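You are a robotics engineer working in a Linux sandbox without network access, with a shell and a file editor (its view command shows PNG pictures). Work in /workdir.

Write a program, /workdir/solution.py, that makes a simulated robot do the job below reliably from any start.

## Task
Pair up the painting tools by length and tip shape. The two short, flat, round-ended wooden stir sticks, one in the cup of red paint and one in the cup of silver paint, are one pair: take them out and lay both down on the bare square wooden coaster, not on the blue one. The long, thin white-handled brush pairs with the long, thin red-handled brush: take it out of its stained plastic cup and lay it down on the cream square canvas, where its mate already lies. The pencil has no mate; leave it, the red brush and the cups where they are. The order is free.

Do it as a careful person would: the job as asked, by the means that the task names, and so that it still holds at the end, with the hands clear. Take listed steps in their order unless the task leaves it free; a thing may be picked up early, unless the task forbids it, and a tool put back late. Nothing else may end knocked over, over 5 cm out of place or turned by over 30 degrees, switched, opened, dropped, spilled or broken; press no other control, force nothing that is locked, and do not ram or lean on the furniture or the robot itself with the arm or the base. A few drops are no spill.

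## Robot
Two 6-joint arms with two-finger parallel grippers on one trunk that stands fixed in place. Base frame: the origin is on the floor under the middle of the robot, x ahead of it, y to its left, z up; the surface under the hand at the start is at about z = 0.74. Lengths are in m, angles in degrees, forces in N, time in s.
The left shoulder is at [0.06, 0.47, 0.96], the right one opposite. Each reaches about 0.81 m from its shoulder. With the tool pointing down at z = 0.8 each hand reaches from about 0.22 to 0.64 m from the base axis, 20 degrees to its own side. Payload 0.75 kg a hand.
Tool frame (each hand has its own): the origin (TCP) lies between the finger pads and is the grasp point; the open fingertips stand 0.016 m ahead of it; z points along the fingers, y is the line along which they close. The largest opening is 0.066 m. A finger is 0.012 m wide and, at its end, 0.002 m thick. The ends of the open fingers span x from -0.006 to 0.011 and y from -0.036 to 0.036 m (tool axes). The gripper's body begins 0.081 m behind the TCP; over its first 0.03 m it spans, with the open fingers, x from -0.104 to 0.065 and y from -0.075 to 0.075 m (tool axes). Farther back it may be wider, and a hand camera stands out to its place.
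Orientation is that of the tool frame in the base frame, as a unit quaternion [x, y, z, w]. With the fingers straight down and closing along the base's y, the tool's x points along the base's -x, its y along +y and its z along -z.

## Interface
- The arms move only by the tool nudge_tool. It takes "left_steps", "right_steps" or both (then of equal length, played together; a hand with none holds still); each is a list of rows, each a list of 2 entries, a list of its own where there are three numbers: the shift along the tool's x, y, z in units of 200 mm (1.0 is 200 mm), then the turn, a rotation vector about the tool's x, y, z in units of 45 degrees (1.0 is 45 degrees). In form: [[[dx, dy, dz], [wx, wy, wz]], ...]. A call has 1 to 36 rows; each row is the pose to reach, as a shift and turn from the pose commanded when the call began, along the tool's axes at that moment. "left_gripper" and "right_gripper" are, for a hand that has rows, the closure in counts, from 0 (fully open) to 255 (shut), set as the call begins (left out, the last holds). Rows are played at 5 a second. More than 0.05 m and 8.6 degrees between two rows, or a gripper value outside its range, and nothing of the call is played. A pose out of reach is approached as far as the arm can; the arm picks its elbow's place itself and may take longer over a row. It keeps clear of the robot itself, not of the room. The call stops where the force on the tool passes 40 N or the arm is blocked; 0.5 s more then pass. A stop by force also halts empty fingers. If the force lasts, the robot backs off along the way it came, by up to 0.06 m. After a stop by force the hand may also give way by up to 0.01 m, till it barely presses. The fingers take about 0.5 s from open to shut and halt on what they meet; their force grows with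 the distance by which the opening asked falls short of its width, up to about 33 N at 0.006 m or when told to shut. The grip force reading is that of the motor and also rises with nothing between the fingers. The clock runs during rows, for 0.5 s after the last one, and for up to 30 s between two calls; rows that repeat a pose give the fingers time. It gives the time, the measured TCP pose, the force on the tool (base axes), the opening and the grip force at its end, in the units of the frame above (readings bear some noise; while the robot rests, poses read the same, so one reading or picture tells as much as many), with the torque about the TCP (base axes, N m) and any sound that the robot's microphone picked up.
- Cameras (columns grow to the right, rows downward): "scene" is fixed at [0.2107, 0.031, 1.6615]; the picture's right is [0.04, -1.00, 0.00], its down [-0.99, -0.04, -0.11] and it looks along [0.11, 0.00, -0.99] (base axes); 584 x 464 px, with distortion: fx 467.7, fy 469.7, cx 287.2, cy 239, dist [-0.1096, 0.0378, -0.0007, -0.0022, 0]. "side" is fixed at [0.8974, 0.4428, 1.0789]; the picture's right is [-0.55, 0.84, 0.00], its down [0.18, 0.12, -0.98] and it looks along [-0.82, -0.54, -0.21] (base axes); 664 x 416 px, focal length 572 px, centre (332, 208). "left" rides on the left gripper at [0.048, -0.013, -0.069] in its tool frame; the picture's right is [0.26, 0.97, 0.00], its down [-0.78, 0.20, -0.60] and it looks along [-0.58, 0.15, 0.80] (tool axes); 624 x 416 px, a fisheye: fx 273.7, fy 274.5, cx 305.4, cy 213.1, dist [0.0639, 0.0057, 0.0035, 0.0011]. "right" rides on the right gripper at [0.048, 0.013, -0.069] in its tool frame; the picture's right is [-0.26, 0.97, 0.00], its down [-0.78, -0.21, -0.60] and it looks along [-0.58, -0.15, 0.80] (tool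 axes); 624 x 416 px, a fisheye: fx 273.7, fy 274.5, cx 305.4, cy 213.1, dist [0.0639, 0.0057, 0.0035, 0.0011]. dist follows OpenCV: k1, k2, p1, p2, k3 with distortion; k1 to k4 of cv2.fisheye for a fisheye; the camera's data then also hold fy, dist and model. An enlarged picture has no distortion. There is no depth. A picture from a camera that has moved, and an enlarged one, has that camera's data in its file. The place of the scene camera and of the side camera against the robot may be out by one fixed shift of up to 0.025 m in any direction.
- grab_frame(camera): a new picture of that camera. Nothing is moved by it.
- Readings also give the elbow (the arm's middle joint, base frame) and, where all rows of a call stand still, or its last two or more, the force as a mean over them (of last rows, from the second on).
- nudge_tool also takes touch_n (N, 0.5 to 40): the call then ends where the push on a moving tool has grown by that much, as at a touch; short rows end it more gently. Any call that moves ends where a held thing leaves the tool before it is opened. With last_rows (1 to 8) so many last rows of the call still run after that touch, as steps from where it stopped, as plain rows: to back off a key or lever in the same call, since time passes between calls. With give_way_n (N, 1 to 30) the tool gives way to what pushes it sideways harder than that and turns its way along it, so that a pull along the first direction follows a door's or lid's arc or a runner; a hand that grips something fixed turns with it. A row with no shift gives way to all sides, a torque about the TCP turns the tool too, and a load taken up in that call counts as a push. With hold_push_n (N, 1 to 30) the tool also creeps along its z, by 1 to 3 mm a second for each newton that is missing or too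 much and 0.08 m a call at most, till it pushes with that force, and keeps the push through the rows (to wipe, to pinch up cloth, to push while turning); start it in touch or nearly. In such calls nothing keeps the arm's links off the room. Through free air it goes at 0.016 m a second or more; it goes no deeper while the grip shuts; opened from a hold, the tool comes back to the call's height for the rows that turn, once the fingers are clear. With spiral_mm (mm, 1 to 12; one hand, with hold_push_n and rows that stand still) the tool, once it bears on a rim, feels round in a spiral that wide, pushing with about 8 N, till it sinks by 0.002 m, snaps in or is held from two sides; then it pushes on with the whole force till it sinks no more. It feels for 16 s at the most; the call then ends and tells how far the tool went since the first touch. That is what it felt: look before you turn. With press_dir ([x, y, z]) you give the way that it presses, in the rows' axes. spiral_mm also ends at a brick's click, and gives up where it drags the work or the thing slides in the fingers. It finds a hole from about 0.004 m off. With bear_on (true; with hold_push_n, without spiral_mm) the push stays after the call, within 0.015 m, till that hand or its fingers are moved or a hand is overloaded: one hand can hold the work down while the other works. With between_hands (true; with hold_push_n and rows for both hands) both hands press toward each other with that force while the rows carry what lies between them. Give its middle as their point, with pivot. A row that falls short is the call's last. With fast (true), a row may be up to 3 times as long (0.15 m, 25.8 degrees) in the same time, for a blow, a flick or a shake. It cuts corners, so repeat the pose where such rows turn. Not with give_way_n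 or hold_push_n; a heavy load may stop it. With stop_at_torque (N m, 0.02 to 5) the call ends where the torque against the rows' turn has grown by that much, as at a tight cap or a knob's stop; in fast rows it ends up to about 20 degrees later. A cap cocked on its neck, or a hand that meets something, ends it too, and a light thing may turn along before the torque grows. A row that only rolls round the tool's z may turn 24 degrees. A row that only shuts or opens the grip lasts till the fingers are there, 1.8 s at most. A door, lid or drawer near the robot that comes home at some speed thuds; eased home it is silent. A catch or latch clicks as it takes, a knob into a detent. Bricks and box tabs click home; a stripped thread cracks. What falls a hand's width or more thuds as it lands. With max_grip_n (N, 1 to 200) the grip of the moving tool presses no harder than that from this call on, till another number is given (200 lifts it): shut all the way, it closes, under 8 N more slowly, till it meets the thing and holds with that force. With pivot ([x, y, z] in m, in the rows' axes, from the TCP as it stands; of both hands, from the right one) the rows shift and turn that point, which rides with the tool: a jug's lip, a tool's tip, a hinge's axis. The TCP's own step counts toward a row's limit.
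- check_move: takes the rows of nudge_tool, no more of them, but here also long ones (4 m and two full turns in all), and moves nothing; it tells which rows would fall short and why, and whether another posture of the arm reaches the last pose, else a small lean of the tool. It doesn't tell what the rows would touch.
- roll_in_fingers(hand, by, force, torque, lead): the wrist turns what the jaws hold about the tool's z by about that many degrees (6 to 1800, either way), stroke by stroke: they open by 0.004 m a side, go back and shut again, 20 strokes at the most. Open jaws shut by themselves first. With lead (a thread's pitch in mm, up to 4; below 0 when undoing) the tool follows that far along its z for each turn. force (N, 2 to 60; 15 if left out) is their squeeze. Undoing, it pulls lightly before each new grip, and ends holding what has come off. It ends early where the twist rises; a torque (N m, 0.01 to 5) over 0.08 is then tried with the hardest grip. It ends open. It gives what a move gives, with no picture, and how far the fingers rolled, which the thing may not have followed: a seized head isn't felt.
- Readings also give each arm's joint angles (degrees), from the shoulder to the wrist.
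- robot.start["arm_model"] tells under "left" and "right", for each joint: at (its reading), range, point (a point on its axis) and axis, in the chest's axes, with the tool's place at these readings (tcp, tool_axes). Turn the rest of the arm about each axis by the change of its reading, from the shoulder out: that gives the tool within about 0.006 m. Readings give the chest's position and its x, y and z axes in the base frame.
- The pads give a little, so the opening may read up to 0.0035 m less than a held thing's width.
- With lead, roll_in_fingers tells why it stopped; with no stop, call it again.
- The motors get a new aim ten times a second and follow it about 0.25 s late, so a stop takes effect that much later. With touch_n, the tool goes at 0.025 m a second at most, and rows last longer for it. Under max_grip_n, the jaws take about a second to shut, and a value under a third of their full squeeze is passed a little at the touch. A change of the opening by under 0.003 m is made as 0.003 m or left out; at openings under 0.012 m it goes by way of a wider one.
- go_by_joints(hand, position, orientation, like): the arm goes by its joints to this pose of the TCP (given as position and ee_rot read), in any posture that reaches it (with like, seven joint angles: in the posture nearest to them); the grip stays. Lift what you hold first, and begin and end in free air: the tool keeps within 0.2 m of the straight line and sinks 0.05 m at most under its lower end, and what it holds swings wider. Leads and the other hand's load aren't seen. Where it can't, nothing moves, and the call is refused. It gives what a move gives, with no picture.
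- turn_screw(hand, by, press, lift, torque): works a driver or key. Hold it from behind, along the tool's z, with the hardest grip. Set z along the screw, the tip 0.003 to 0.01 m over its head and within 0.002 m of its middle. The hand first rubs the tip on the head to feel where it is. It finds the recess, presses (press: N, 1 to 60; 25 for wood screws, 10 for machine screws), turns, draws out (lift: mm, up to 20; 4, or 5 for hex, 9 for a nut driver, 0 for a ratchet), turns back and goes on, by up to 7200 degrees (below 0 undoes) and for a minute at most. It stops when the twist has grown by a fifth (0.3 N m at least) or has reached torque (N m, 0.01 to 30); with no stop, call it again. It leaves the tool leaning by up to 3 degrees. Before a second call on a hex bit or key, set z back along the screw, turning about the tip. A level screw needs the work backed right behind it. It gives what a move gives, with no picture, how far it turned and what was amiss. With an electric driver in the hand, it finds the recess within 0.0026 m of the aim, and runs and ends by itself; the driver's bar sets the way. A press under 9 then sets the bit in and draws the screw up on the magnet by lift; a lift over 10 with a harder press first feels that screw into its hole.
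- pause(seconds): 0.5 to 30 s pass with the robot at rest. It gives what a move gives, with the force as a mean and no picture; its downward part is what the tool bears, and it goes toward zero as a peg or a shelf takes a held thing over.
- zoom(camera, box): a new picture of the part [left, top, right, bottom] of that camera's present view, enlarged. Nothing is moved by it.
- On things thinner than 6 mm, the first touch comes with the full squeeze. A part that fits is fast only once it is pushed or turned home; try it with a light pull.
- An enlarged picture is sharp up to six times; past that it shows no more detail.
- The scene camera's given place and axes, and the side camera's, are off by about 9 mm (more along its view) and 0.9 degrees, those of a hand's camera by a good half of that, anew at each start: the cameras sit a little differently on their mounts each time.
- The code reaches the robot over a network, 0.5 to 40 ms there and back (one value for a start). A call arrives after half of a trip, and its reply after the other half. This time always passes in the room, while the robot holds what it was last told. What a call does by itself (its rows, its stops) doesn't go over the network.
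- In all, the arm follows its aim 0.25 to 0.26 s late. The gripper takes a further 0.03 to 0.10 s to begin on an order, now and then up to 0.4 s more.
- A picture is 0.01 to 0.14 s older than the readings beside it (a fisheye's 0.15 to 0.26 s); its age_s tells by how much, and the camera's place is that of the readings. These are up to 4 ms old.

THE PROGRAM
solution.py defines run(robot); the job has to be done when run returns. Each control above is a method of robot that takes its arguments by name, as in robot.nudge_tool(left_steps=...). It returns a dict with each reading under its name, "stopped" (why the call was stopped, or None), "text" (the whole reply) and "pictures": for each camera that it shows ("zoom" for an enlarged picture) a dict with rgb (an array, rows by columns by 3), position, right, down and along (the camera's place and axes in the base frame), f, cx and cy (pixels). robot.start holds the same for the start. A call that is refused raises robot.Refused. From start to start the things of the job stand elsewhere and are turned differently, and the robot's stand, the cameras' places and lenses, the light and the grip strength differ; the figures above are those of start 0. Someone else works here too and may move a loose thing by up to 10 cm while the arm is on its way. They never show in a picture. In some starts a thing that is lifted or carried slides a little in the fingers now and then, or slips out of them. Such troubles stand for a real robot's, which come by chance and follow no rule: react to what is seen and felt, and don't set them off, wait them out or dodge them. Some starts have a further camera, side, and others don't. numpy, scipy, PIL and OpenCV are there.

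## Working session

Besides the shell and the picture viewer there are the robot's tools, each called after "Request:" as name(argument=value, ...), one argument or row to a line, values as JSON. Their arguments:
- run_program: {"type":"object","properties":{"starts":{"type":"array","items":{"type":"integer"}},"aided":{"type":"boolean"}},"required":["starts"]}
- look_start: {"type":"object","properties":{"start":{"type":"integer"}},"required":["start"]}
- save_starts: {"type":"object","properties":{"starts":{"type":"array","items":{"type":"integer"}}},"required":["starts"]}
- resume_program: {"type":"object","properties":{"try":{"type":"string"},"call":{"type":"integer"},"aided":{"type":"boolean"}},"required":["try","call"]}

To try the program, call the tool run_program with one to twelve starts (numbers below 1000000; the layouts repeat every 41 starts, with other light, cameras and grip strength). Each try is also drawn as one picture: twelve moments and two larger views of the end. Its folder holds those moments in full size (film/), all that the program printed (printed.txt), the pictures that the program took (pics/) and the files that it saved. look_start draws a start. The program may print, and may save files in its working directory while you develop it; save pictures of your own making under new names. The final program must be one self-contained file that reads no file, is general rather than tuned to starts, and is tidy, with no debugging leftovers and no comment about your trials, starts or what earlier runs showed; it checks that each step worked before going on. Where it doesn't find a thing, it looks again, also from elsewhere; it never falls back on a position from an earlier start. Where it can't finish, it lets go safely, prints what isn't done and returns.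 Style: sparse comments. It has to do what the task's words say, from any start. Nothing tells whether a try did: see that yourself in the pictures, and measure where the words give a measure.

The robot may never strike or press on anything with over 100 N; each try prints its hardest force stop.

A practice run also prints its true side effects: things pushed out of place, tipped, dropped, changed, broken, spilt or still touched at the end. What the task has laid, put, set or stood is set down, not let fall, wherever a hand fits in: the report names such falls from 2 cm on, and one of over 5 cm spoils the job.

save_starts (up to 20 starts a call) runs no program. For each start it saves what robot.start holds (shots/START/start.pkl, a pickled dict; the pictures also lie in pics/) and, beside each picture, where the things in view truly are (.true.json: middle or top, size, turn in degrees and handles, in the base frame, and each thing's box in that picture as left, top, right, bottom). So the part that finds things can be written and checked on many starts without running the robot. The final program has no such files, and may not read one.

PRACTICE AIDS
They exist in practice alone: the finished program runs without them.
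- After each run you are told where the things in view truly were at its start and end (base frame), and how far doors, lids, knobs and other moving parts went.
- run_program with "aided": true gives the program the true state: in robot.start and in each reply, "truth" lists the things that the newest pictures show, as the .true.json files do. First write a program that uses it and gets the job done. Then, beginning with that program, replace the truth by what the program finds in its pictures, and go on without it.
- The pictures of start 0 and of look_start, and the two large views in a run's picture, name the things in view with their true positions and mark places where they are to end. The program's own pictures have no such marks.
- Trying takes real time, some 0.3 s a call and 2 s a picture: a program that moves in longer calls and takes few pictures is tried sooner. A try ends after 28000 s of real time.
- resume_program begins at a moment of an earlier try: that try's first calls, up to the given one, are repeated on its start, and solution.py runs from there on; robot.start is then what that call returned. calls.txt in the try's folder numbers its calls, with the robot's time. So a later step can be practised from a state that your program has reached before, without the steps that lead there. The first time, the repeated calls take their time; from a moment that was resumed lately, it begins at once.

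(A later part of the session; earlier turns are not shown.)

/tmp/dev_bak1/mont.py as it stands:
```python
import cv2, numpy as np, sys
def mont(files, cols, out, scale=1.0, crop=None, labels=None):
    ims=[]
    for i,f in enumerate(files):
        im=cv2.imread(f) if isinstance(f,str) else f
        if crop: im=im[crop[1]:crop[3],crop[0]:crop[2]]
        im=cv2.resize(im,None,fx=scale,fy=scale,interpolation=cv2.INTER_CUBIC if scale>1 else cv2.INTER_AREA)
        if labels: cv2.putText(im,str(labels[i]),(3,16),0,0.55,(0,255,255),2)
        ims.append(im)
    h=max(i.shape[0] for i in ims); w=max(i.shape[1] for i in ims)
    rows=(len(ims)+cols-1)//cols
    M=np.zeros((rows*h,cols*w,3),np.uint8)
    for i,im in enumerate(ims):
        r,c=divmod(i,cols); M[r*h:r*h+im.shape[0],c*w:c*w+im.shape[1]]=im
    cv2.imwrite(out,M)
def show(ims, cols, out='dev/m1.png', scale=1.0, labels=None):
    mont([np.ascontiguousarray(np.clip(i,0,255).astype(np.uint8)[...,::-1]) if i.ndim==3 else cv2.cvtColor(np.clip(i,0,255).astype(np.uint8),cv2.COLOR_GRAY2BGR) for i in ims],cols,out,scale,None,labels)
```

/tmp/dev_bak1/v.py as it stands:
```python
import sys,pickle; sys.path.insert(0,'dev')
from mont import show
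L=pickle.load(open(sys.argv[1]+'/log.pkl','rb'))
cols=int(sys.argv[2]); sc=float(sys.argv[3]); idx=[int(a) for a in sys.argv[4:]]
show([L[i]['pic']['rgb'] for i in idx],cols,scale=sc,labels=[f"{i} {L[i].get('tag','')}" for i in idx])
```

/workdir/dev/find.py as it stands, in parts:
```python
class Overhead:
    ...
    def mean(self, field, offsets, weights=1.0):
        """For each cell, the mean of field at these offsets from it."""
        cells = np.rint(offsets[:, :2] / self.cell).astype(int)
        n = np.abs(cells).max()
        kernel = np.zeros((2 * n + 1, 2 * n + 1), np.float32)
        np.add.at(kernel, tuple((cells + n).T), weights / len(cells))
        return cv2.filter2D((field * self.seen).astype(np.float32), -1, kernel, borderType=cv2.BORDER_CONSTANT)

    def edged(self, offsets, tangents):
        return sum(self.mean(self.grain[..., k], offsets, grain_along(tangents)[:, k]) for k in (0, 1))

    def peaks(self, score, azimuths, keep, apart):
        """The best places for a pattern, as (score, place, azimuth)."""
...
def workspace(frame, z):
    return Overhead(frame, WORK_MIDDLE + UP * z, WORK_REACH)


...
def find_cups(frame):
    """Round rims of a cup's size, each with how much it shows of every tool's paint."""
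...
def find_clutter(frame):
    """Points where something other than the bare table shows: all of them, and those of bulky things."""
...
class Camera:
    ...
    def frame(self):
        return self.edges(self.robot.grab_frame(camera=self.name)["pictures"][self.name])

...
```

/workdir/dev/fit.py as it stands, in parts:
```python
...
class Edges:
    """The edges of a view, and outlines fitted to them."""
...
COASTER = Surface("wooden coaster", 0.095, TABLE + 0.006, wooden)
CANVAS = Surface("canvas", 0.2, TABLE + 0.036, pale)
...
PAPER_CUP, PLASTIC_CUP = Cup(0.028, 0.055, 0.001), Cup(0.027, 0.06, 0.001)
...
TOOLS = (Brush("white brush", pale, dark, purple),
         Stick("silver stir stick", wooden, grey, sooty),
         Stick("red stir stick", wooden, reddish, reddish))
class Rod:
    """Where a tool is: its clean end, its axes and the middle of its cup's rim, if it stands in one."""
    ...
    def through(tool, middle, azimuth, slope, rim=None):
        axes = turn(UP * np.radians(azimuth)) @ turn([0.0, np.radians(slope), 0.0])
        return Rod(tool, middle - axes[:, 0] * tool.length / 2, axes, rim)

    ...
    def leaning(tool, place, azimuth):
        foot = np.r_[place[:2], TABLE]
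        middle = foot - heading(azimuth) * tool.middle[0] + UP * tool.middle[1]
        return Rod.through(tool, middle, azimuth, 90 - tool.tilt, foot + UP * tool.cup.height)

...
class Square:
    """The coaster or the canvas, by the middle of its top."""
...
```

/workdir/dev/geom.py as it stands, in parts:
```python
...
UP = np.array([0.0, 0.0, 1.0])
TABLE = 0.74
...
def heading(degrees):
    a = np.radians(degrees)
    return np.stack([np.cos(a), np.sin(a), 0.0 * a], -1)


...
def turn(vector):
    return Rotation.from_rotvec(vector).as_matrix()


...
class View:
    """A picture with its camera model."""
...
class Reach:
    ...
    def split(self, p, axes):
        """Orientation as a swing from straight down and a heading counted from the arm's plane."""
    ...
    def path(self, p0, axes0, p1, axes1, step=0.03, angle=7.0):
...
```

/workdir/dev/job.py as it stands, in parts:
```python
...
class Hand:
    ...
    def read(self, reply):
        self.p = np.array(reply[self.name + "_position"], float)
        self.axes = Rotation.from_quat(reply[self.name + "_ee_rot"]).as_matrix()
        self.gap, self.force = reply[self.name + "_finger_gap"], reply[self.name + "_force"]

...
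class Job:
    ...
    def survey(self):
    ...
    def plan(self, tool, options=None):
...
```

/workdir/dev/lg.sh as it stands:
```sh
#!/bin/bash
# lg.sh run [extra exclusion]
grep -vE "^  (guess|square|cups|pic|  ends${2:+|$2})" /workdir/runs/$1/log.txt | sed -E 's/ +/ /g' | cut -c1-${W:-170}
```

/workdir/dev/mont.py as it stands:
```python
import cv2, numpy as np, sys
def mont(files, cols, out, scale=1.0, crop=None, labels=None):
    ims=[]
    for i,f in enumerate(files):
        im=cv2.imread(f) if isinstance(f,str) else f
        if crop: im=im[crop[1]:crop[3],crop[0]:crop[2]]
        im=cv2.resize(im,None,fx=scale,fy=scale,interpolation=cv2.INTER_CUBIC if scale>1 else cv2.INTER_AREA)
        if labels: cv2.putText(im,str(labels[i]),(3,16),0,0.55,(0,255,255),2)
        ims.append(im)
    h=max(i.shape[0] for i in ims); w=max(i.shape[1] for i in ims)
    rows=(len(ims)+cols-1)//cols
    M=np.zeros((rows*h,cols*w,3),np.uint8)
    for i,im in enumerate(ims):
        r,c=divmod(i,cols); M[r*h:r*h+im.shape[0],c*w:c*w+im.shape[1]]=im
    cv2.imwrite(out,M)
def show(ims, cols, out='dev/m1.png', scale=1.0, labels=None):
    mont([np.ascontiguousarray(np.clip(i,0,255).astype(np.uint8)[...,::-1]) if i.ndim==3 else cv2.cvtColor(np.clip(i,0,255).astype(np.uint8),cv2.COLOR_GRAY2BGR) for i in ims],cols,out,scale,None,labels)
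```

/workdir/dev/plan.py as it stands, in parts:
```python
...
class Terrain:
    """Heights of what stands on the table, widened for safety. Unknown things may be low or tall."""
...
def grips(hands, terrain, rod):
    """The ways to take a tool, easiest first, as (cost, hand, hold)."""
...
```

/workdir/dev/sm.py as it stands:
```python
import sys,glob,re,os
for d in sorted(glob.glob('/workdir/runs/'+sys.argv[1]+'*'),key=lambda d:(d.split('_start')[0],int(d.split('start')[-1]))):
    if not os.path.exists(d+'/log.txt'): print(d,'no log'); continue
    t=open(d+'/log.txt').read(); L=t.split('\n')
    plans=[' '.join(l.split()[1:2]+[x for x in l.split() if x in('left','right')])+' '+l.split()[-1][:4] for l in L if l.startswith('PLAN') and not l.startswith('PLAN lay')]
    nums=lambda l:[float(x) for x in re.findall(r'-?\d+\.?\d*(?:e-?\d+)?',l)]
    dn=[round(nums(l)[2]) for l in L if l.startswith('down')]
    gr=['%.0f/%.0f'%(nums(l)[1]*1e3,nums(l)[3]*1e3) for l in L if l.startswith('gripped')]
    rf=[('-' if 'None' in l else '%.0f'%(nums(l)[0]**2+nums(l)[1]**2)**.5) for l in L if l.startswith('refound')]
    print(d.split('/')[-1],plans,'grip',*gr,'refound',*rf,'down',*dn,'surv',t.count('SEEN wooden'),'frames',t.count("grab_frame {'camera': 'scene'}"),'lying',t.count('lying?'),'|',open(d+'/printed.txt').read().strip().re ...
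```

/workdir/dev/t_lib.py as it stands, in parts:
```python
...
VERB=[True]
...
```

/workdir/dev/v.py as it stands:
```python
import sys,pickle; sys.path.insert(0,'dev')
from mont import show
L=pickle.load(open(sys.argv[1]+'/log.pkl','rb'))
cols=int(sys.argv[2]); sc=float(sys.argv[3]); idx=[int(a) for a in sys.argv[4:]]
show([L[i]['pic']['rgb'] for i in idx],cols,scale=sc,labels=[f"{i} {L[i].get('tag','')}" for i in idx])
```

```bash
cd /workdir; dev/lg.sh 010_start21 | tail -60; sed -n 78,90p runs/010_start21/calls.txt | cut -c1-300
```

```text
 move right 2 [ 0.526 -0.063 0.763] [-1.445 2.422 5.179] 0.3156 0.0085 [-19.0, -13.2, 6.7] None 103.7
 move right 2 [ 0.527 -0.062 0.762] [-0.245 3.122 7.679] 0.5138 0.0085 [-13.7, -9.4, 5.9] None 104.7
 move right 2 [ 0.527 -0.062 0.762] [-0.145 3.422 11.379] 0.6145 0.0085 [-22.1, -15.9, 10.0] None 105.6
down [0.089 1.869 2.379] [ 0.521 -0.024 0.743] 97.9775
 move right 2 [ 0.526 -0.062 0.762] [-1.4 -0.4 -7.6] 0.7853 0.0085 [12.4, 7.3, -2.2] None 106.5
 move right 3 [ 0.525 -0.062 0.762] [-1.7 -0.1 -7.5] 0.8016 0.0177 [17.6, 10.9, -3.2] None 107.6
 move right 3 [ 0.521 -0.064 0.796] [ -6.2 -1.9 -23.6] 2.263 0.0177 [0.8, 1.4, -8.8] None 108.7
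 move right 2 [ 0.522 -0.063 0.811] [ -5.4 -1.4 -24.5] 2.3625 0.0177 [-4.2, -3.2, -8.2] None 109.6
 move right 24 [ 0.274 -0.581 1.044] [ 3.5 -1.2 -6.3] 1.7034 0.0658 [8.9, -3.1, 0.8] None 114.9
 laid? white brush 1.1783 [0.369 0.245 0.78 ]
 rod white brush [ 0.05 -0.902 -0.098] [-0.003 0.017 -0.045 0. ] 0.8662 like 1.0
 laid? silver stir stick 1.013 [ 0.52 -0.017 0.747]
 rod silver stir stick [-0.188 -1.054 0.371] [-0.27 -0.032 -2.309 -0.596] 0.867 like 0.7865
 rod red stir stick [ -0.388 -0.669 -18.716] [ 0.33 0.25 37.569 -0.102] 0.9558 0.9208 like 1.0
SEEN wooden coaster [ 0.537 -0.02 0.746] 39 False
SEEN canvas [0.358 0.308 0.776] -1 False
SEEN white brush [0.369 0.245 0.78 ] -170 False True
SEEN silver stir stick [ 0.52 -0.018 0.747] 93 False True
SEEN red stir stick [0.343 0.099 0.791] 38 True False
PLAN red stir stick left 50 0.02 [ 0.564 -0.009 0.746] 292.6909 0.0 1.511
 move left 16 [0.345 0.098 0.912] [ 2.442 -0.421 4.61 ] 0.6038 0.066 [-0.2, -0.2, 4.8] None 124.2
 rod red stir stick [ 6.194 -14.696 -3.673] [-2.515 -1.632 -0.557 -4.979] 0.8613 0.827 like 1.0
register [ 6.194 -14.696 -3.673] [ -0.714 -14.902 0. ]
 move left 5 [0.338 0.082 0.865] [ 3.763 -1.744 7.062] 0.6801 0.066 [2.9, -2.4, 5.4] None 126.3
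 rod red stir stick [ 0.55 2.621 -2.478] [ 0.755 -0.18 0.317 -6.81 ] 0.9666 0.6652 like 0.8694
 move left 5 [0.332 0.075 0.817] [ 4.01 -1.508 6.127] 0.8136 0.066 [2.8, -1.6, 6.2] None 128.3
 rod red stir stick [-1.99 1.77 3.319] [ 0.446 0.065 -0.302 5.298] 0.9285 0.4381 like 0.7462
 move left 2 [0.33 0.077 0.815] [ 4.241 -1.41 -0.083] 0.633 0.066 [5.2, -6.0, 0.5] None 129.8
 move left 2 [0.328 0.079 0.815] [ 2.271 0.588 -6.792] 0.6992 0.066 [5.2, -6.2, -4.1] None 130.7
 move left 2 [0.328 0.078 0.815] [ -0.198 1.986 -13.002] 1.6145 0.066 [5.6, -9.5, -7.7] None 131.6
 move left 7 [0.328 0.079 0.817] [ 0.302 2.286 -10.902] 1.2272 0.0057 [8.0, -8.7, -0.2] None 136.3
gripped 0.0057 0.0211 50.2983 0.0011
 move left 8 [0.311 0.069 0.887] [ 0.446 4.822 -15.42 ] 1.7062 0.0057 [0.6, 0.4, -9.6] None 138.4
PLAN lay red stir stick [ 0.568 -0.025 0.746] 292.6909 0.0 3.6644
carry level 0.09 0.0131
TEXT left joints allow a turn about the tool's z of: [140.0, -200.0] | heard: thud | stopped in row 21 (left hand): the held thing left the tool; the commanded pose is no
 move left 25 [0.552 0.009 0.875] [-2.092 -0.142 77.902] 0.9341 0.0 [17.1, -13.1, 1.0] stopped in row 21 (left hand): the held thing left the tool; the commanded pose is 
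 move left 3 [0.551 0.009 0.872] [-0.5 0.4 -2.9] 0.2753 0.017 [20.9, -16.2, 0.9] None 144.9
 move left 4 [0.551 0.009 0.899] [-1.3 0.6 -5.8] 0.3579 0.017 [-7.2, 5.6, -6.0] None 146.2
 move left 20 [0.269 0.58 1.044] [-1.1 0.3 -6.5] 2.5849 0.066 [5.4, 0.2, -6.2] None 150.8
 laid? white brush 1.1773 [0.375 0.231 0.78 ]
 rod white brush [-0.2 -0.873 -0.097] [-0.003 0.016 -0.02 0. ] 0.8772 like 1.0
 laid? silver stir stick 1.0094 [ 0.528 -0.038 0.747]
 rod silver stir stick [-1.697 4.86 -0.145] [-0.385 -0.024 -2.324 0.141] 0.881 like 0.782
 laid? red stir stick 0.7263 [ 0.584 -0.004 0.747]
 rod red stir stick [-3.002 2.614 -0.343] [-0.056 -0.03 -2.352 -0.831] 0.3102 like 0.5864
 laid? red stir stick 0.5739 [ 0.527 -0.032 0.747]
 rod red stir stick [-0.212 -0.988 0.406] [-0.354 -0.018 -2.336 0.322] 0.8772 like 0.0
 laid? red stir stick 0.4868 [0.518 0.013 0.747]
 rod red stir stick [ 1.475 0.811 -0.351] [ 0.171 0.081 -0.173 8.692] 0.5368 like 0.0
 rod red stir stick [ -0.763 -1.502 -18.984] [ 0.282 1.102 -66.917 -0.07 ] 0.3558 0.9448 like 0.1703
 rod red stir stick [ 6.992 2.886 -5.757] [ 3.762 4.002 -48.69 1.389] 0.7852 0.5009 like 0.0
 rod red stir stick [-11.426 5.388 -6.107] [ -0.011 -0.356 -75.708 0.35 ] 0.2635 0.2232 like 0.3084
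 lying? red stir stick 0.9204 [ 0.657 -0.115 0.745]
 rod red stir stick [ -5.916 -0.054 -10.801] [ 0.593 -1.848 0.116 3.527] 0.8647 like 0.9927
SEEN wooden coaster [ 0.543 -0.035 0.746] 39 False
SEEN canvas [0.365 0.294 0.776] -1 False
SEEN white brush [0.375 0.23 0.78 ] -170 False True
SEEN silver stir stick [ 0.526 -0.033 0.747] 93 False True
SEEN red stir stick [ 0.651 -0.113 0.741] -20 False False
78 128.3 s nudge_tool
79 128.3 s zoom
80 129.8 s nudge_tool
81 130.7 s nudge_tool
82 131.6 s nudge_tool
83 136.3 s nudge_tool
84 138.4 s nudge_tool
85 143.6 s nudge_tool
86 144.9 s nudge_tool
87 146.2 s nudge_tool
88 150.8 s nudge_tool
89 150.8 s grab_frame
90 152.4 s zoom
```

```bash
cd /workdir; ls runs/011_start21 runs/011_start21/pics; python3 dev/v.py runs/011_start21 3 1.0 0 1 2
```

```text
runs/011_start21:
calls.txt
film
film.png
log.pkl
log.txt
pics
printed.txt
solution.py

runs/011_start21/pics:
104_zoom.json
104_zoom.png
105_left.json
105_left.png
106_zoom.json
106_zoom.png
```

View /workdir/dev/m1.png

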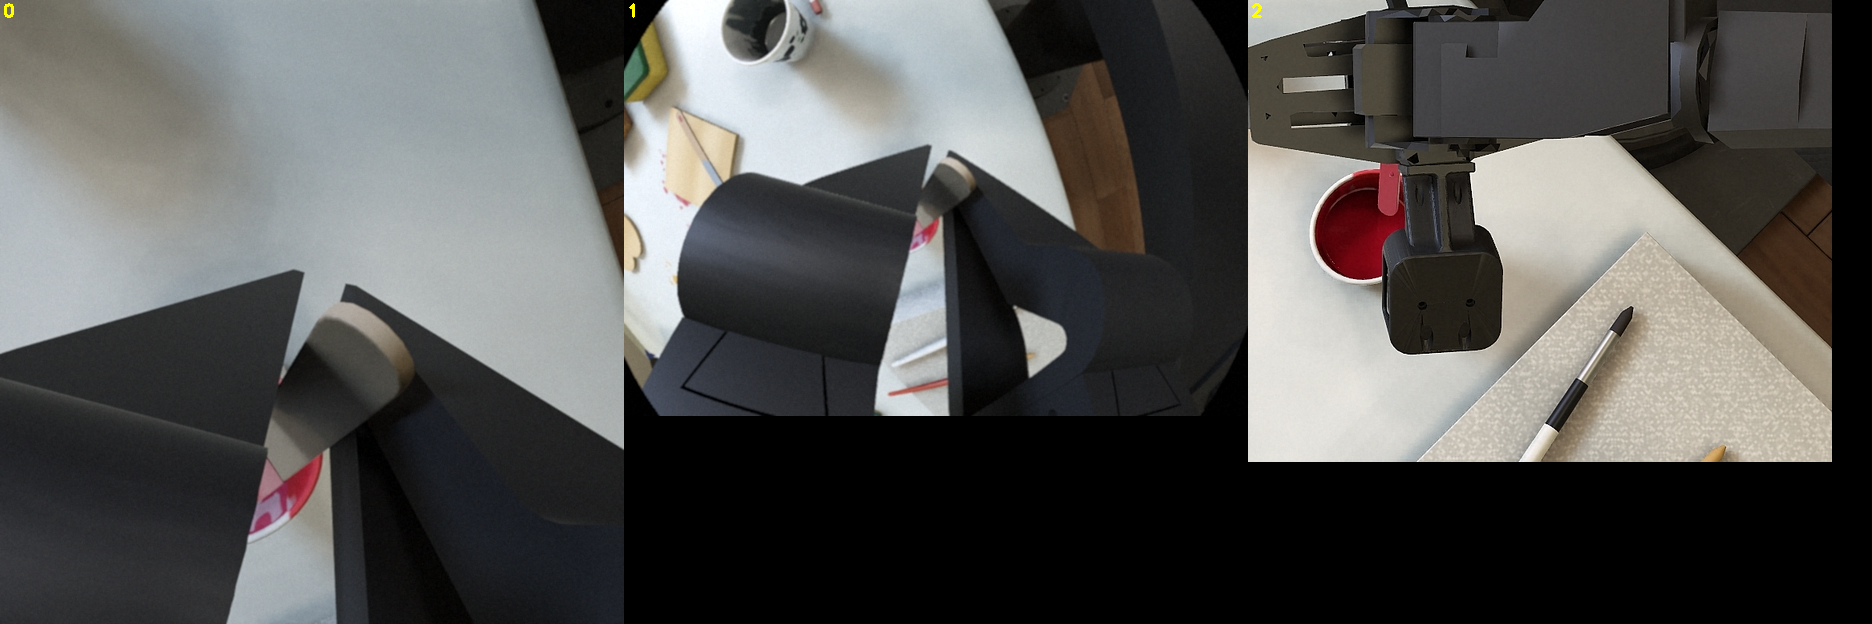

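```bash
cd /workdir; python3 dev/sm.py 009; python3 dev/sm.py 010; python3 - <<'E'
import sys,pickle; sys.path.insert(0,'dev')
from mont import show
ims=[];lab=[]
for r in ['009_start10','009_start11','009_start12','009_start13','009_start14','009_start15']+['010_start%d'%i for i in range(16,26)]:
    L=pickle.load(open(f'runs/{r}/log.pkl','rb'))
    for i,k in enumerate(L):
        if k['tag'].startswith('hover') and 'stick' in k['tag']:
            ims.append(k['pic']['rgb'][110:330,200:420]); lab.append(f"{r[9:]} {k['hand'][0]} {k['tag'][6:9]} {k['gap']*1e3:.1f}")
show(ims,8,scale=1.0,labels=lab)
E
```

```text
009_start10 ['white left 0.42', 'silver right 0.46', 'red left 0.81'] grip 46/1 20/-1 20/2 refound 4 12 14 down -3 3 1 surv 4 frames 4 lying 0 | 
009_start11 ['white left 0.39', 'silver right 1.15', 'red right 1.20'] grip 50/2 18/-0 23/3 refound 8 10 7 down -5 3 2 surv 4 frames 4 lying 0 | 
009_start12 ['white left 0.45', 'silver right 0.40', 'red left 0.44'] grip 54/2 19/0 22/2 refound 10 3 9 down -2 1 1 surv 4 frames 4 lying 0 | 
009_start13 ['white left 0.39', 'silver right 1.98', 'red right 0.97'] grip 50/4 22/2 17/-4 refound 3 8 5 down -4 1 0 surv 4 frames 4 lying 0 | 
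009_start14 ['white left 0.60', 'silver right 4.51', 'red right 4.82'] grip 49/3 22/2 20/1 refound 6 4 3 down -5 1 3 surv 4 frames 4 lying 0 | 
009_start15 ['white left 0.50', 'silver right 3.97', 'red right 4.77'] grip 47/2 19/0 21/4 refound 8 6 9 down -5 3 1 surv 4 frames 4 lying 0 | 
010_start16 ['white left 0.39', 'silver right 0.71', 'red left 6.83', 'red left 5.29'] grip 48/2 20/1 22/2 48/21 refound 13 8 10 6 down -2 4 3 0 surv 5 frames 5 lying 0 | 
010_start17 ['white left 0.44', 'silver right 1.29', 'red left 0.75'] grip 50/2 18/2 20/6 refound 18 7 7 down -1 2 2 surv 4 frames 4 lying 0 | 
010_start18 ['white left 0.41', 'silver right 0.71', 'red left 0.64'] grip 58/2 18/-1 20/0 refound 2 13 14 down -9 6 0 surv 4 frames 4 lying 0 | 
010_start19 ['white left 0.55', 'silver left 0.71', 'red left 1.16'] grip 48/2 19/4 18/2 refound 3 8 4 down 0 1 1 surv 4 frames 4 lying 1 | 
010_start20 ['white left 0.52', 'silver left 2.23', 'red left 0.32'] grip 47/3 17/2 19/4 refound 11 8 8 down -4 2 0 surv 4 frames 4 lying 0 | 
010_start21 ['white left 0.64', 'silver right 5.17', 'red left 1.51'] grip 48/1 20/7 21/1 refound - 4 8 down 0 2 surv 5 frames 5 lying 1 | red stir stick: it slipped out of the fingers | Not done: the red stir stick is not seen lying on the wooden coaster.
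010_start22 ['white left 0.39', 'silver right 0.77', 'red right 1.29'] grip 48/2 21/0 18/-1 refound 10 9 9 down -4 3 3 surv 4 frames 4 lying 0 | 
010_start23 ['white left 0.97', 'silver right 0.52', 'red right 0.53'] grip 49/4 20/1 19/-2 refound - - 11 16 down -1 2 -2 surv 5 frames 5 lying 0 | 
010_start24 ['white left 0.31', 'silver right 0.68', 'red right 1.26'] grip 49/3 21/3 19/7 refound 7 11 8 down -1 2 1 surv 4 frames 4 lying 0 | 
010_start25 ['white left 0.44', 'silver right 0.83', 'red left 0.71'] grip 47/2 22/0 21/3 refound 9 19 8 down -3 3 3 surv 4 frames 4 lying 0 | 
```

View /workdir/dev/m1.png

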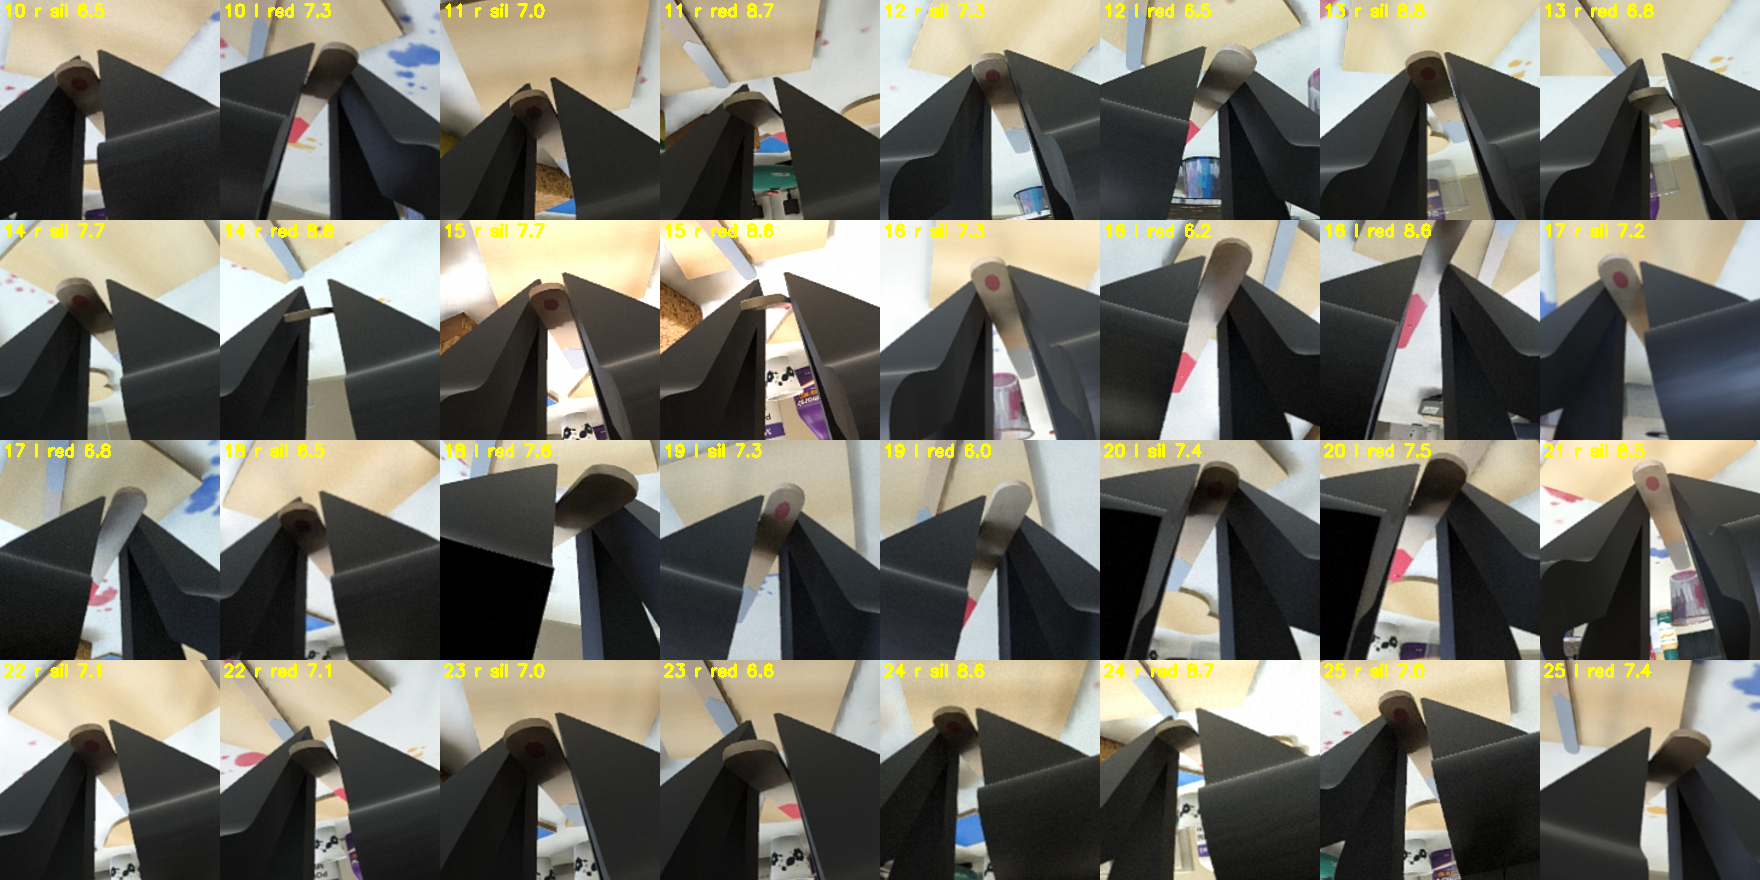

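```bash
cd /workdir; for d in runs/009_* runs/010_*; do echo -n "$d: "; grep "SEEN wooden" $d/log.txt | sed -E 's/.*\[(.*)\] (-?[0-9]+).*/(\1 \2)/' | tr -s ' ' | tr '\n' ' '; echo; done; dev/lg.sh 010_start16 "rod|laid|move" | tail -32; ls runs/010_start16; cat runs/010_start21/printed.txt
```

```text
runs/009_start10: ( 0.505 -0.022 0.746 54) ( 0.501 -0.013 0.746 54) ( 0.498 -0.018 0.746 54) ( 0.501 -0.023 0.746 54) 
runs/009_start11: ( 0.502 -0.142 0.746 53) ( 0.504 -0.132 0.746 53) ( 0.503 -0.133 0.746 53) ( 0.514 -0.137 0.746 53) 
runs/009_start12: (0.509 0.039 0.746 79) (0.497 0.03 0.746 79) (0.502 0.039 0.746 78) (0.501 0.022 0.746 78) 
runs/009_start13: ( 0.59 -0.047 0.746 56) ( 0.582 -0.056 0.746 56) ( 0.583 -0.064 0.746 57) ( 0.584 -0.068 0.746 58) 
runs/009_start14: ( 0.588 -0.071 0.746 42) ( 0.569 -0.048 0.746 42) ( 0.573 -0.054 0.746 42) ( 0.577 -0.057 0.746 42) 
runs/009_start15: ( 0.596 -0.09 0.746 77) ( 0.583 -0.095 0.746 77) ( 0.596 -0.09 0.746 77) ( 0.595 -0.086 0.746 78) 
runs/010_start16: ( 0.46 -0.025 0.746 67) ( 0.483 -0.003 0.746 67) ( 0.493 -0.009 0.746 67) ( 0.494 -0.016 0.746 67) ( 0.48 -0.015 0.746 68) 
runs/010_start17: ( 0.455 -0.057 0.746 11) ( 0.428 -0.046 0.746 11) ( 0.448 -0.03 0.746 10) ( 0.454 -0.048 0.746 10) 
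runs/010_start18: ( 0.505 -0.049 0.746 28) ( 0.508 -0.051 0.746 28) ( 0.513 -0.049 0.746 28) ( 0.505 -0.064 0.746 28) 
runs/010_start19: (0.456 0.068 0.746 59) (0.461 0.079 0.746 59) (0.474 0.077 0.746 59) (0.472 0.077 0.746 59) 
runs/010_start20: ( 0.528 -0.001 0.746 36) ( 0.551 -0.007 0.746 36) (0.543 0.005 0.746 34) ( 0.544 -0.004 0.746 34) 
runs/010_start21: ( 0.541 -0.022 0.746 40) ( 0.53 -0.037 0.746 40) ( 0.534 -0.039 0.746 40) ( 0.537 -0.02 0.746 39) ( 0.543 -0.035 0.746 39) 
runs/010_start22: ( 0.483 -0.062 0.746 15) ( 0.496 -0.066 0.746 15) ( 0.514 -0.077 0.746 16) ( 0.515 -0.088 0.746 17) 
runs/010_start23: ( 0.568 -0.193 0.746 59) ( 0.589 -0.175 0.746 59) ( 0.589 -0.175 0.746 59) ( 0.591 -0.166 0.746 59) ( 0.593 -0.161 0.746 59) 
runs/010_start24: ( 0.5 -0.143 0.746 59) ( 0.517 -0.144 0.746 59) ( 0.528 -0.12 0.746 59) ( 0.535 -0.121 0.746 59) 
runs/010_start25: ( 0.502 -0.008 0.746 -1) ( 0.509 -0.024 0.746 -1) ( 0.518 -0.022 0.746 -1) ( 0.518 -0.025 0.746 88) 
down [1.275 1.332 4.156] [ 0.507 -0.009 0.745] 91.0561
SEEN wooden coaster [ 0.493 -0.009 0.746] 67 False
SEEN canvas [0.368 0.251 0.776] 0 False
SEEN white brush [0.366 0.197 0.78 ] 178 False True
SEEN silver stir stick [ 0.505 -0.008 0.747] 92 False True
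SEEN red stir stick [0.35 0.043 0.791] 39 True False
PLAN red stir stick left 70 0.02 [ 0.467 -0.014 0.746] 281.538 8.0 6.8368
register [-3.958 2.037 -7.976] [29.797 18.588 0. ]
gripped 0.0062 0.0217 69.8295 0.0015
PLAN lay red stir stick [ 0.458 -0.002 0.746] 261.538 8.0 6.7296
carry level 0.12 -0.0094
refound [ 4.379 -8.548 -4.178] 0.2455
register [ 4.379 -8.548 -4.178] [34.176 10.04 0. ]
down [-0.328 0.615 3.192] [ 0.462 -0.011 0.742] 261.7835
SEEN wooden coaster [ 0.494 -0.016 0.746] 67 False
SEEN canvas [0.368 0.245 0.776] 0 False
SEEN white brush [0.367 0.19 0.78 ] 178 False True
SEEN silver stir stick [ 0.506 -0.015 0.747] 92 False True
SEEN red stir stick [ 0.458 -0.008 0.747] -96 False False
PLAN red stir stick left 66 0.04 [ 0.478 -0.016 0.746] 271.5951 0.0 5.299
register [-2.467 1.048 -4.01 ] [31.709 11.088 0. ]
gripped 0.0086 0.0482 65.809 0.0209
PLAN lay red stir stick [ 0.468 -0.011 0.746] 261.5951 0.0 1.1551
carry level 0.0 0.0326
refound [-5.766 -1.889 -0.479] 0.3695
register [-5.766 -1.889 -0.479] [25.943 9.199 0. ]
down [ 0.053 -1.462 0.135] [ 0.462 -0.013 0.746] 261.9647
SEEN wooden coaster [ 0.48 -0.015 0.746] 68 False
SEEN canvas [0.36 0.244 0.776] 0 False
SEEN white brush [0.359 0.19 0.779] 178 False True
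SEEN silver stir stick [ 0.493 -0.014 0.747] 93 False True
SEEN red stir stick [ 0.451 -0.016 0.747] -98 False True
calls.txt
film
film.png
log.pkl
log.txt
pics
printed.txt
solution.py
red stir stick: it slipped out of the fingers
Not done: the red stir stick is not seen lying on the wooden coaster.
```

```bash
cd /workdir; cat dev/t_lib.py dev/t_scene.py dev/mont.py; python3 - <<'E'
import pickle
s=pickle.load(open('shots/0/start.pkl','rb'))
print(s.keys()); print(s['arm_model']['left']); print(s['pictures'].keys())
E
ls shots
```

```text
import sys,pickle,time,glob; sys.path.insert(0,'dev')
import numpy as np
np.set_printoptions(precision=3,suppress=True,linewidth=200)
VERB=[True]
def LOG(*a):
    if VERB[0]: print(*[np.round(x,3) if isinstance(x,(float,np.floating)) else x for x in a])
def KEEP(*a): pass
for f in ('geom','fit','find'): exec(compile(open(f'dev/{f}.py').read(),f'dev/{f}.py','exec'))
from mont import show
def draw(edges,pts,im=None,col=(0,255,0)):
    im=edges.view.rgb.copy() if im is None else im
    for u,v in edges.view.project(pts):
        if abs(u)<5e3 and abs(v)<5e3: cv2.circle(im,(int(round(u)),int(round(v))),1,col,-1)
    return im
class Fake:
    doubt=1.0
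    def __init__(s,pics): s.pics=pics
    def close_up(s,points,border):
        best=None
        for p in s.pics:
            v=View(p); px=v.project(points.mean(0)); d=np.linalg.norm(px-[v.w/2,v.h/2])/v.f[0]
            if best is None or d<best[0]: best=(d,v)
        s.last=Edges(best[1]); return s.last
exec(open('dev/t_lib.py').read())
ims=[]
for s in sys.argv[1:]:
    L=pickle.load(open(f'runs/004_start{s}/log.pkl','rb'))
    T={t['name']:t for t in L[0]['truth']} if isinstance(L[0]['truth'],list) else L[0]['truth']
    print('== start',s); t0=time.time()
    frame=Edges(View(L[0]['pic'])); cam=Fake([L[i]['pic'] for i in range(1,6)])
    for surf,n in ((COASTER,'square coaster'),(CANVAS,'stretched canvas')):
        r=find_square(cam,frame,surf)
        if r:
            print('SQ',n,(r[0].centre-T[n]['centre'])[:2]*1e3); im=draw(r[1],r[0].shape(np.zeros(6),r[1].view.origin)[0])
            if surf is CANVAS: im=draw(r[1],r[0].place(np.vstack(list(find_marks(r[1],r[0]).values()))),im,(0,0,255))
            ims.append(im)
        else: ims.append(cam.last.view.rgb)
    cups=find_cups(frame)
    for tool,n,c in zip(TOOLS,('art brush','silver stir stick','red stir stick'),('stained cup','silver paint cup','red paint cup')):
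        r=find_standing(cam,cups,tool)
        if r: print('ROD',n,(r.rim-T[c]['centre'])[:2]*1e3,wrap(bearing(r.axes[:,0])-T[n]['yaw']-90)); ims.append(draw(cam.last,r.shape(np.zeros(12),cam.last.view.origin)[0]))
        else: print('MISSING',n); ims.append(cam.last.view.rgb)
    print('time',time.time()-t0)
show(ims,5,scale=0.5)
import cv2, numpy as np, sys
def mont(files, cols, out, scale=1.0, crop=None, labels=None):
    ims=[]
    for i,f in enumerate(files):
        im=cv2.imread(f) if isinstance(f,str) else f
        if crop: im=im[crop[1]:crop[3],crop[0]:crop[2]]
        im=cv2.resize(im,None,fx=scale,fy=scale,interpolation=cv2.INTER_CUBIC if scale>1 else cv2.INTER_AREA)
        if labels: cv2.putText(im,str(labels[i]),(3,16),0,0.55,(0,255,255),2)
        ims.append(im)
    h=max(i.shape[0] for i in ims); w=max(i.shape[1] for i in ims)
    rows=(len(ims)+cols-1)//cols
    M=np.zeros((rows*h,cols*w,3),np.uint8)
    for i,im in enumerate(ims):
        r,c=divmod(i,cols); M[r*h:r*h+im.shape[0],c*w:c*w+im.shape[1]]=im
    cv2.imwrite(out,M)
def show(ims, cols, out='dev/m1.png', scale=1.0, labels=None):
    mont([np.ascontiguousarray(np.clip(i,0,255).astype(np.uint8)[...,::-1]) if i.ndim==3 else cv2.cvtColor(np.clip(i,0,255).astype(np.uint8),cv2.COLOR_GRAY2BGR) for i in ims],cols,out,scale,None,labels)
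dict_keys(['stopped', 'text', 'time_s', 'left_position', 'left_ee_rot', 'left_force', 'left_ft_torque', 'left_finger_gap', 'left_finger_force', 'left_joint angles', 'left_elbow', 'right_position', 'right_ee_rot', 'right_force', 'right_ft_torque', 'right_finger_gap', 'right_finger_force', 'right_joint angles', 'right_elbow', 'chest position', 'chest axes', 'pictures', 'arm_model'])
{'at': [41.59, 11.9, 0.0, 86.63, 0.08, 82.22, 41.5], 'range': [[-175.0, 175.0], [-104.0, 70.0], [0.0, 0.0], [2.0, 178.0], [-175.0, 175.0], [-105.0, 126.0], [-175.0, 175.0]], 'point': [[0.06, 0.47, -0.048], [0.06, 0.47, 0.0], [0.06, 0.47, 0.0], [0.1498, 0.3903, 0.2813], [0.2978, 0.259, 0.2516], [0.3717, 0.1933, 0.2368], [0.3706, 0.1941, 0.1321]], 'axis': [[0.0, 0.0, -1.0], [0.6638, 0.7479, 0.0], [0.0, 0.0, 0.0], [0.6638, 0.7479, 0.0], [-0.7396, 0.6565, 0.1483], [0.6637, 0.748, -0.0013], [0.0106, -0.0077, 0.9999]], 'slides': [False, False, False, False, False, False, False], 'tcp': [0.3697, 0.1949, 0.0371], 'tool_axes': [[-1.0, 0.0005, 0.0098], [0.0006, 1.0, 0.0077], [-0.0098, 0.0077, -0.9999]]}
dict_keys(['scene', 'right', 'left', 'side'])
0
1
10
11
12
13
14
15
16
17
18
19
2
20
21
22
23
24
25
26
27
28
29
3
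4
5
6
7
8
9
```

```bash
cd /workdir; cat > dev/t_plan.py <<'E'
exec(open('dev/t_lib.py').read())
import re
def SURVEY(*a): pass
def TRUTH(*a): pass
for f in ('plan','job'): exec(compile(open(f'dev/{f}.py').read(),f'dev/{f}.py','exec'))
nums=lambda l:[float(x) for x in re.findall(r'-?\d+\.?\d*(?:e-?\d+)?',l)]
class R0:
    class Refused(Exception): pass
    start=pickle.load(open('shots/0/start.pkl','rb'))
def job_at(run,nth):
    """The job as it stood after its nth survey."""
    L=pickle.load(open(f'runs/{run}/log.pkl','rb')); lines=open(f'runs/{run}/log.txt').read().split('\n')
    job=Job(R0); n=-1; shift=np.zeros(3); pic=None; seen=[]; cups={}
    for l in lines:
        if l.startswith('SEEN wooden'):
            n+=1
            if n>nth: break
            sh,pc,seen=shift,pic,[]
        if l.startswith('register'): shift=np.array(nums(l)[3:6])/1e3
        if l.startswith('  pic') and 'grab_frame' in l and 'scene' in l: pic=int(l.split()[1])
        if l.startswith('SEEN'): seen.append(l)
    v=View(L[pc]['pic']); v.origin=v.origin+sh; frame=Edges(v); lay=job.layout
    lay.busy,lay.bulky=find_clutter(frame); lay.cups=[p for val,p,_ in find_cups(frame) if val>0.45]
    for l in seen:
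        x=nums(l); c=np.array(x[:3])
        for s in (COASTER,CANVAS):
            if s.name in l: lay.squares[s]=Square(s,c,turn(UP*np.radians(x[3])))
        for t in TOOLS:
            if t.name in l:
                if l.split(']')[1].split()[1]=='True':
                    lay.rods[t]=Rod.leaning(t,c+heading(x[3])*t.middle[0],x[3]); lay.cups.append(lay.rods[t].rim)
                else: lay.rods[t]=Rod.through(t,c,x[3],0)
    job.frame=frame
    return job
def terrain_pic(T):
    g=np.dstack([(T.low-TABLE)*2500,(T.tall-TABLE)*2500,(T.low-TABLE)*2500])[60:200,90:270][::-1,::-1]
    return cv2.resize(g,None,fx=4,fy=4,interpolation=cv2.INTER_NEAREST)
def pp(p): return p and (p.hand.name,p.hold.angle,p.hold.station,p.spot.round(3),round(p.azimuth),p.dip,round(p.cost,2))
E
python3 - <<'E'
exec(open('dev/t_plan.py').read())
ims=[]
for n in (1,2):
    job=job_at('010_start16',n); t=TOOLS[n]
    T=Terrain(job.layout,t); print(pp(job.plan(t)))
    print([(round(c,2),h.name,ho.angle) for c,h,ho in grips(job.hands,Terrain(job.layout,TOOLS[2]),job.layout.rods[TOOLS[2]])])
    ims+=[job.frame.view.rgb,terrain_pic(T)]
show(ims,2)
E
```

```text
  cups [(0.72, [0.375, -0.098], [0.0, 1.0, 0.0]), (0.68, [0.68, 0.542], [0.0, 0.7, 0.0]), (0.67, [0.353, 0.06], [0.0, 0.0, 1.0]), (0.59, [0.522, 0.158], [0.2, 0.1, 0.0]), (0.48, [0.72, -0.348], [0.0, 0.1, 0.0]), (0.45, [0.815, -0.412], [0.0, 0.3, 0.0]), (0.38, [0.7, -0.058], [0.0, 0.0, 0.0]), (0.37, [0.358, -0.145], [0.0, 0.0, 0.0]), (0.36, [0.76, -0.508], [0.0, 0.0, 0.0]), (0.35, [0.49, -0.302], [0.1, 1.0, 0.0])]
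('right', 62, 0.02, array([ 0.496, -0.003,  0.746]), 92, 0.0, np.float64(0.74))
[(np.float64(0.01), 'left', 58), (np.float64(0.01), 'left', 62), (np.float64(0.06), 'left', 54), (np.float64(0.06), 'left', 66), (np.float64(0.16), 'left', 50), (np.float64(0.16), 'left', 70), (np.float64(0.31), 'left', 46), (np.float64(0.31), 'left', 74), (np.float64(0.52), 'left', 42), (np.float64(0.77), 'left', 38), (np.float64(1.08), 'left', 34), (np.float64(1.44), 'right', 30), (np.float64(1.44), 'left', 30), (np.float64(1.62), 'right', 34), (np.float64(2.01), 'left', -58), (np.float64(2.01), 'left', -62), (np.float64(2.06), 'left', -54), (np.float64(2.06), 'left', -66), (np.float64(2.16), 'left', -50), (np.float64(2.16), 'left', -70), (np.float64(2.31), 'left', -46), (np.float64(2.31), 'left', -74), (np.float64(2.52), 'left', -42), (np.float64(2.77), 'left', -38), (np.float64(3.08), 'left', -34), (np.float64(3.44), 'left', -30), (np.float64(3.61), 'right', -30), (np.float64(3.62), 'right', -34), (np.float64(6.48), 'right', 38), (np.float64(8.48), 'right', -38)]
  cups [(0.83, [0.382, -0.11], [0.0, 1.0, 0.0]), (0.67, [0.693, 0.535], [0.0, 0.7, 0.0]), (0.65, [0.363, 0.053], [0.0, 0.0, 1.0]), (0.61, [0.532, 0.153], [0.2, 0.1, 0.0]), (0.52, [0.73, -0.352], [0.1, 0.1, 0.0]), (0.46, [0.462, 0.032], [0.0, 0.0, 0.0]), (0.4, [0.825, -0.42], [0.0, 0.3, 0.0]), (0.38, [0.712, -0.055], [0.0, 0.0, 0.0]), (0.36, [0.773, -0.512], [0.0, 0.0, 0.0]), (0.35, [0.338, -0.03], [0.0, 0.0, 0.0])]
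('left', 62, 0.02, array([ 0.467, -0.001,  0.746]), 252, 0.0, np.float64(5.76))
[(np.float64(0.01), 'left', 58), (np.float64(0.01), 'left', 62), (np.float64(0.06), 'left', 54), (np.float64(0.06), 'left', 66), (np.float64(0.16), 'left', 50), (np.float64(0.16), 'left', 70), (np.float64(0.31), 'left', 46), (np.float64(0.31), 'left', 74), (np.float64(0.52), 'left', 42), (np.float64(0.77), 'left', 38), (np.float64(1.08), 'left', 34), (np.float64(1.44), 'right', 30), (np.float64(1.44), 'left', 30), (np.float64(1.6), 'right', 34), (np.float64(2.01), 'left', -58), (np.float64(2.01), 'left', -62), (np.float64(2.06), 'left', -54), (np.float64(2.06), 'left', -66), (np.float64(2.16), 'left', -50), (np.float64(2.16), 'left', -70), (np.float64(2.31), 'left', -46), (np.float64(2.31), 'left', -74), (np.float64(2.52), 'left', -42), (np.float64(2.77), 'left', -38), (np.float64(3.08), 'left', -34), (np.float64(3.44), 'left', -30), (np.float64(3.6), 'right', -34), (np.float64(3.7), 'right', -30), (np.float64(6.45), 'right', 38), (np.float64(8.45), 'right', -38)]
```

View /workdir/dev/m1.png

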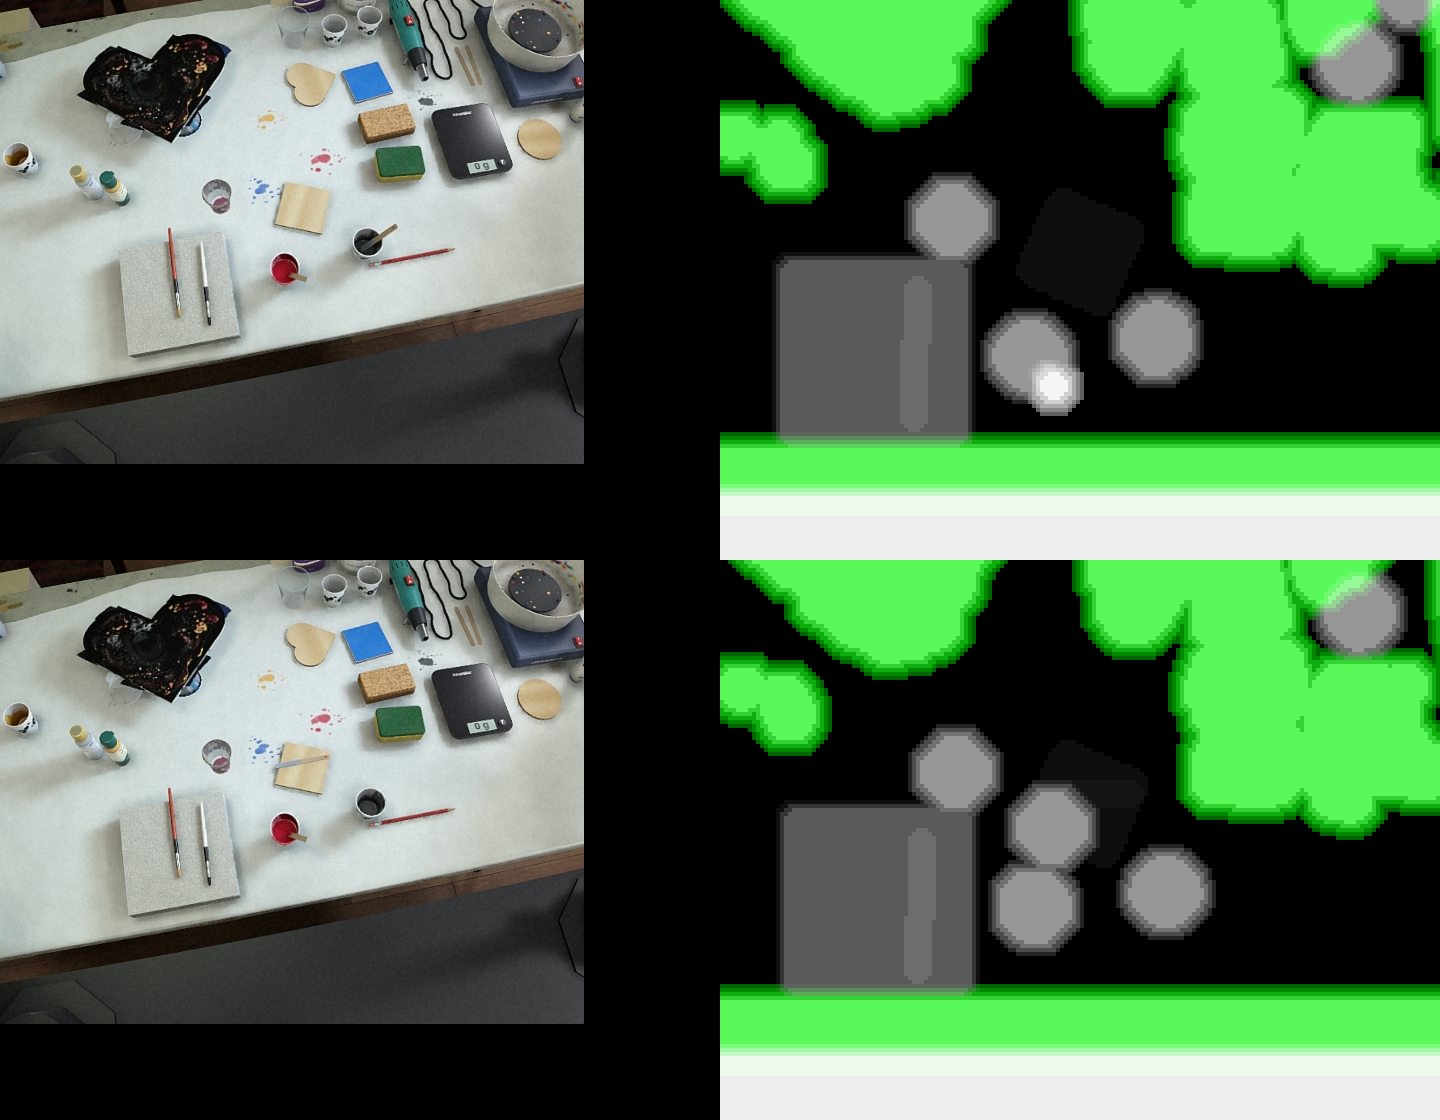

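```bash
cd /workdir; cat > /tmp/cupstat.py <<'E'
exec(open('dev/t_lib.py').read())
VERB[0]=False
import json
rows=[]
for run in sorted(glob.glob('runs/009*')+glob.glob('runs/010*')):
    L=pickle.load(open(run+'/log.pkl','rb')); s=run.split('start')[1]
    T=json.load(open(glob.glob(f'shots/{s}/*scene*.true.json')[0])) if glob.glob(f'shots/{s}/*scene*.true.json') else None
    if T is None: print(glob.glob(f'shots/{s}/*')); break
    T=T if isinstance(T,list) else T.get('things',T)
    true=np.array([t['centre'][:2] for t in T if t['name'] in('stained cup','silver paint cup','red paint cup')])
    for k in L:
        if k['tag']=='survey':
            frame=Edges(View(k['pic'])); top=workspace(frame,TABLE+PAPER_CUP.height)
            radial=heading(np.arange(0,360,5.0))
            arcs=np.array([top.edged(np.vstack([a*0.024,a*0.027]),np.tile(np.cross(UP,a),(2,1))) for a in np.split(radial,12)])
            rims=arcs.mean(0)
            for value,place,_ in top.peaks(lambda _:rims,(0,),10,0.04):
                if place[0]>0.66 or abs(place[1])>0.3: continue
                i=np.unravel_index(np.argmin(np.linalg.norm(top.points-place,axis=2)),rims.shape)
                a=np.sort(arcs[:,i[0],i[1]])
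                rows.append((np.linalg.norm(true-place[:2],axis=1).min()<0.04,value,a[:4].mean(),a[:6].mean(),int(s),*place[:2]))
rows=np.array(rows); np.save('/tmp/cups.npy',rows)
for j in (1,2,3):
    print(j,'true lowest',np.sort(rows[rows[:,0]==1,j])[:16],'\n  false highest',np.sort(rows[rows[:,0]==0,j])[-12:])
print(rows[(rows[:,0]==0)&(rows[:,1]>0.4)]); print(rows[(rows[:,0]==1)&(rows[:,1]<0.47)])
E
python3 /tmp/cupstat.py
```

```text
['shots/10/start.pkl', 'shots/10/pics']Traceback (most recent call last):
  File "/tmp/cupstat.py", line 24, in <module>
    print(j,'true lowest',np.sort(rows[rows[:,0]==1,j])[:16],'\n  false highest',np.sort(rows[rows[:,0]==0,j])[-12:])
                                       ~~~~^^^^^
IndexError: too many indices for array: array is 1-dimensional, but 2 were indexed
```

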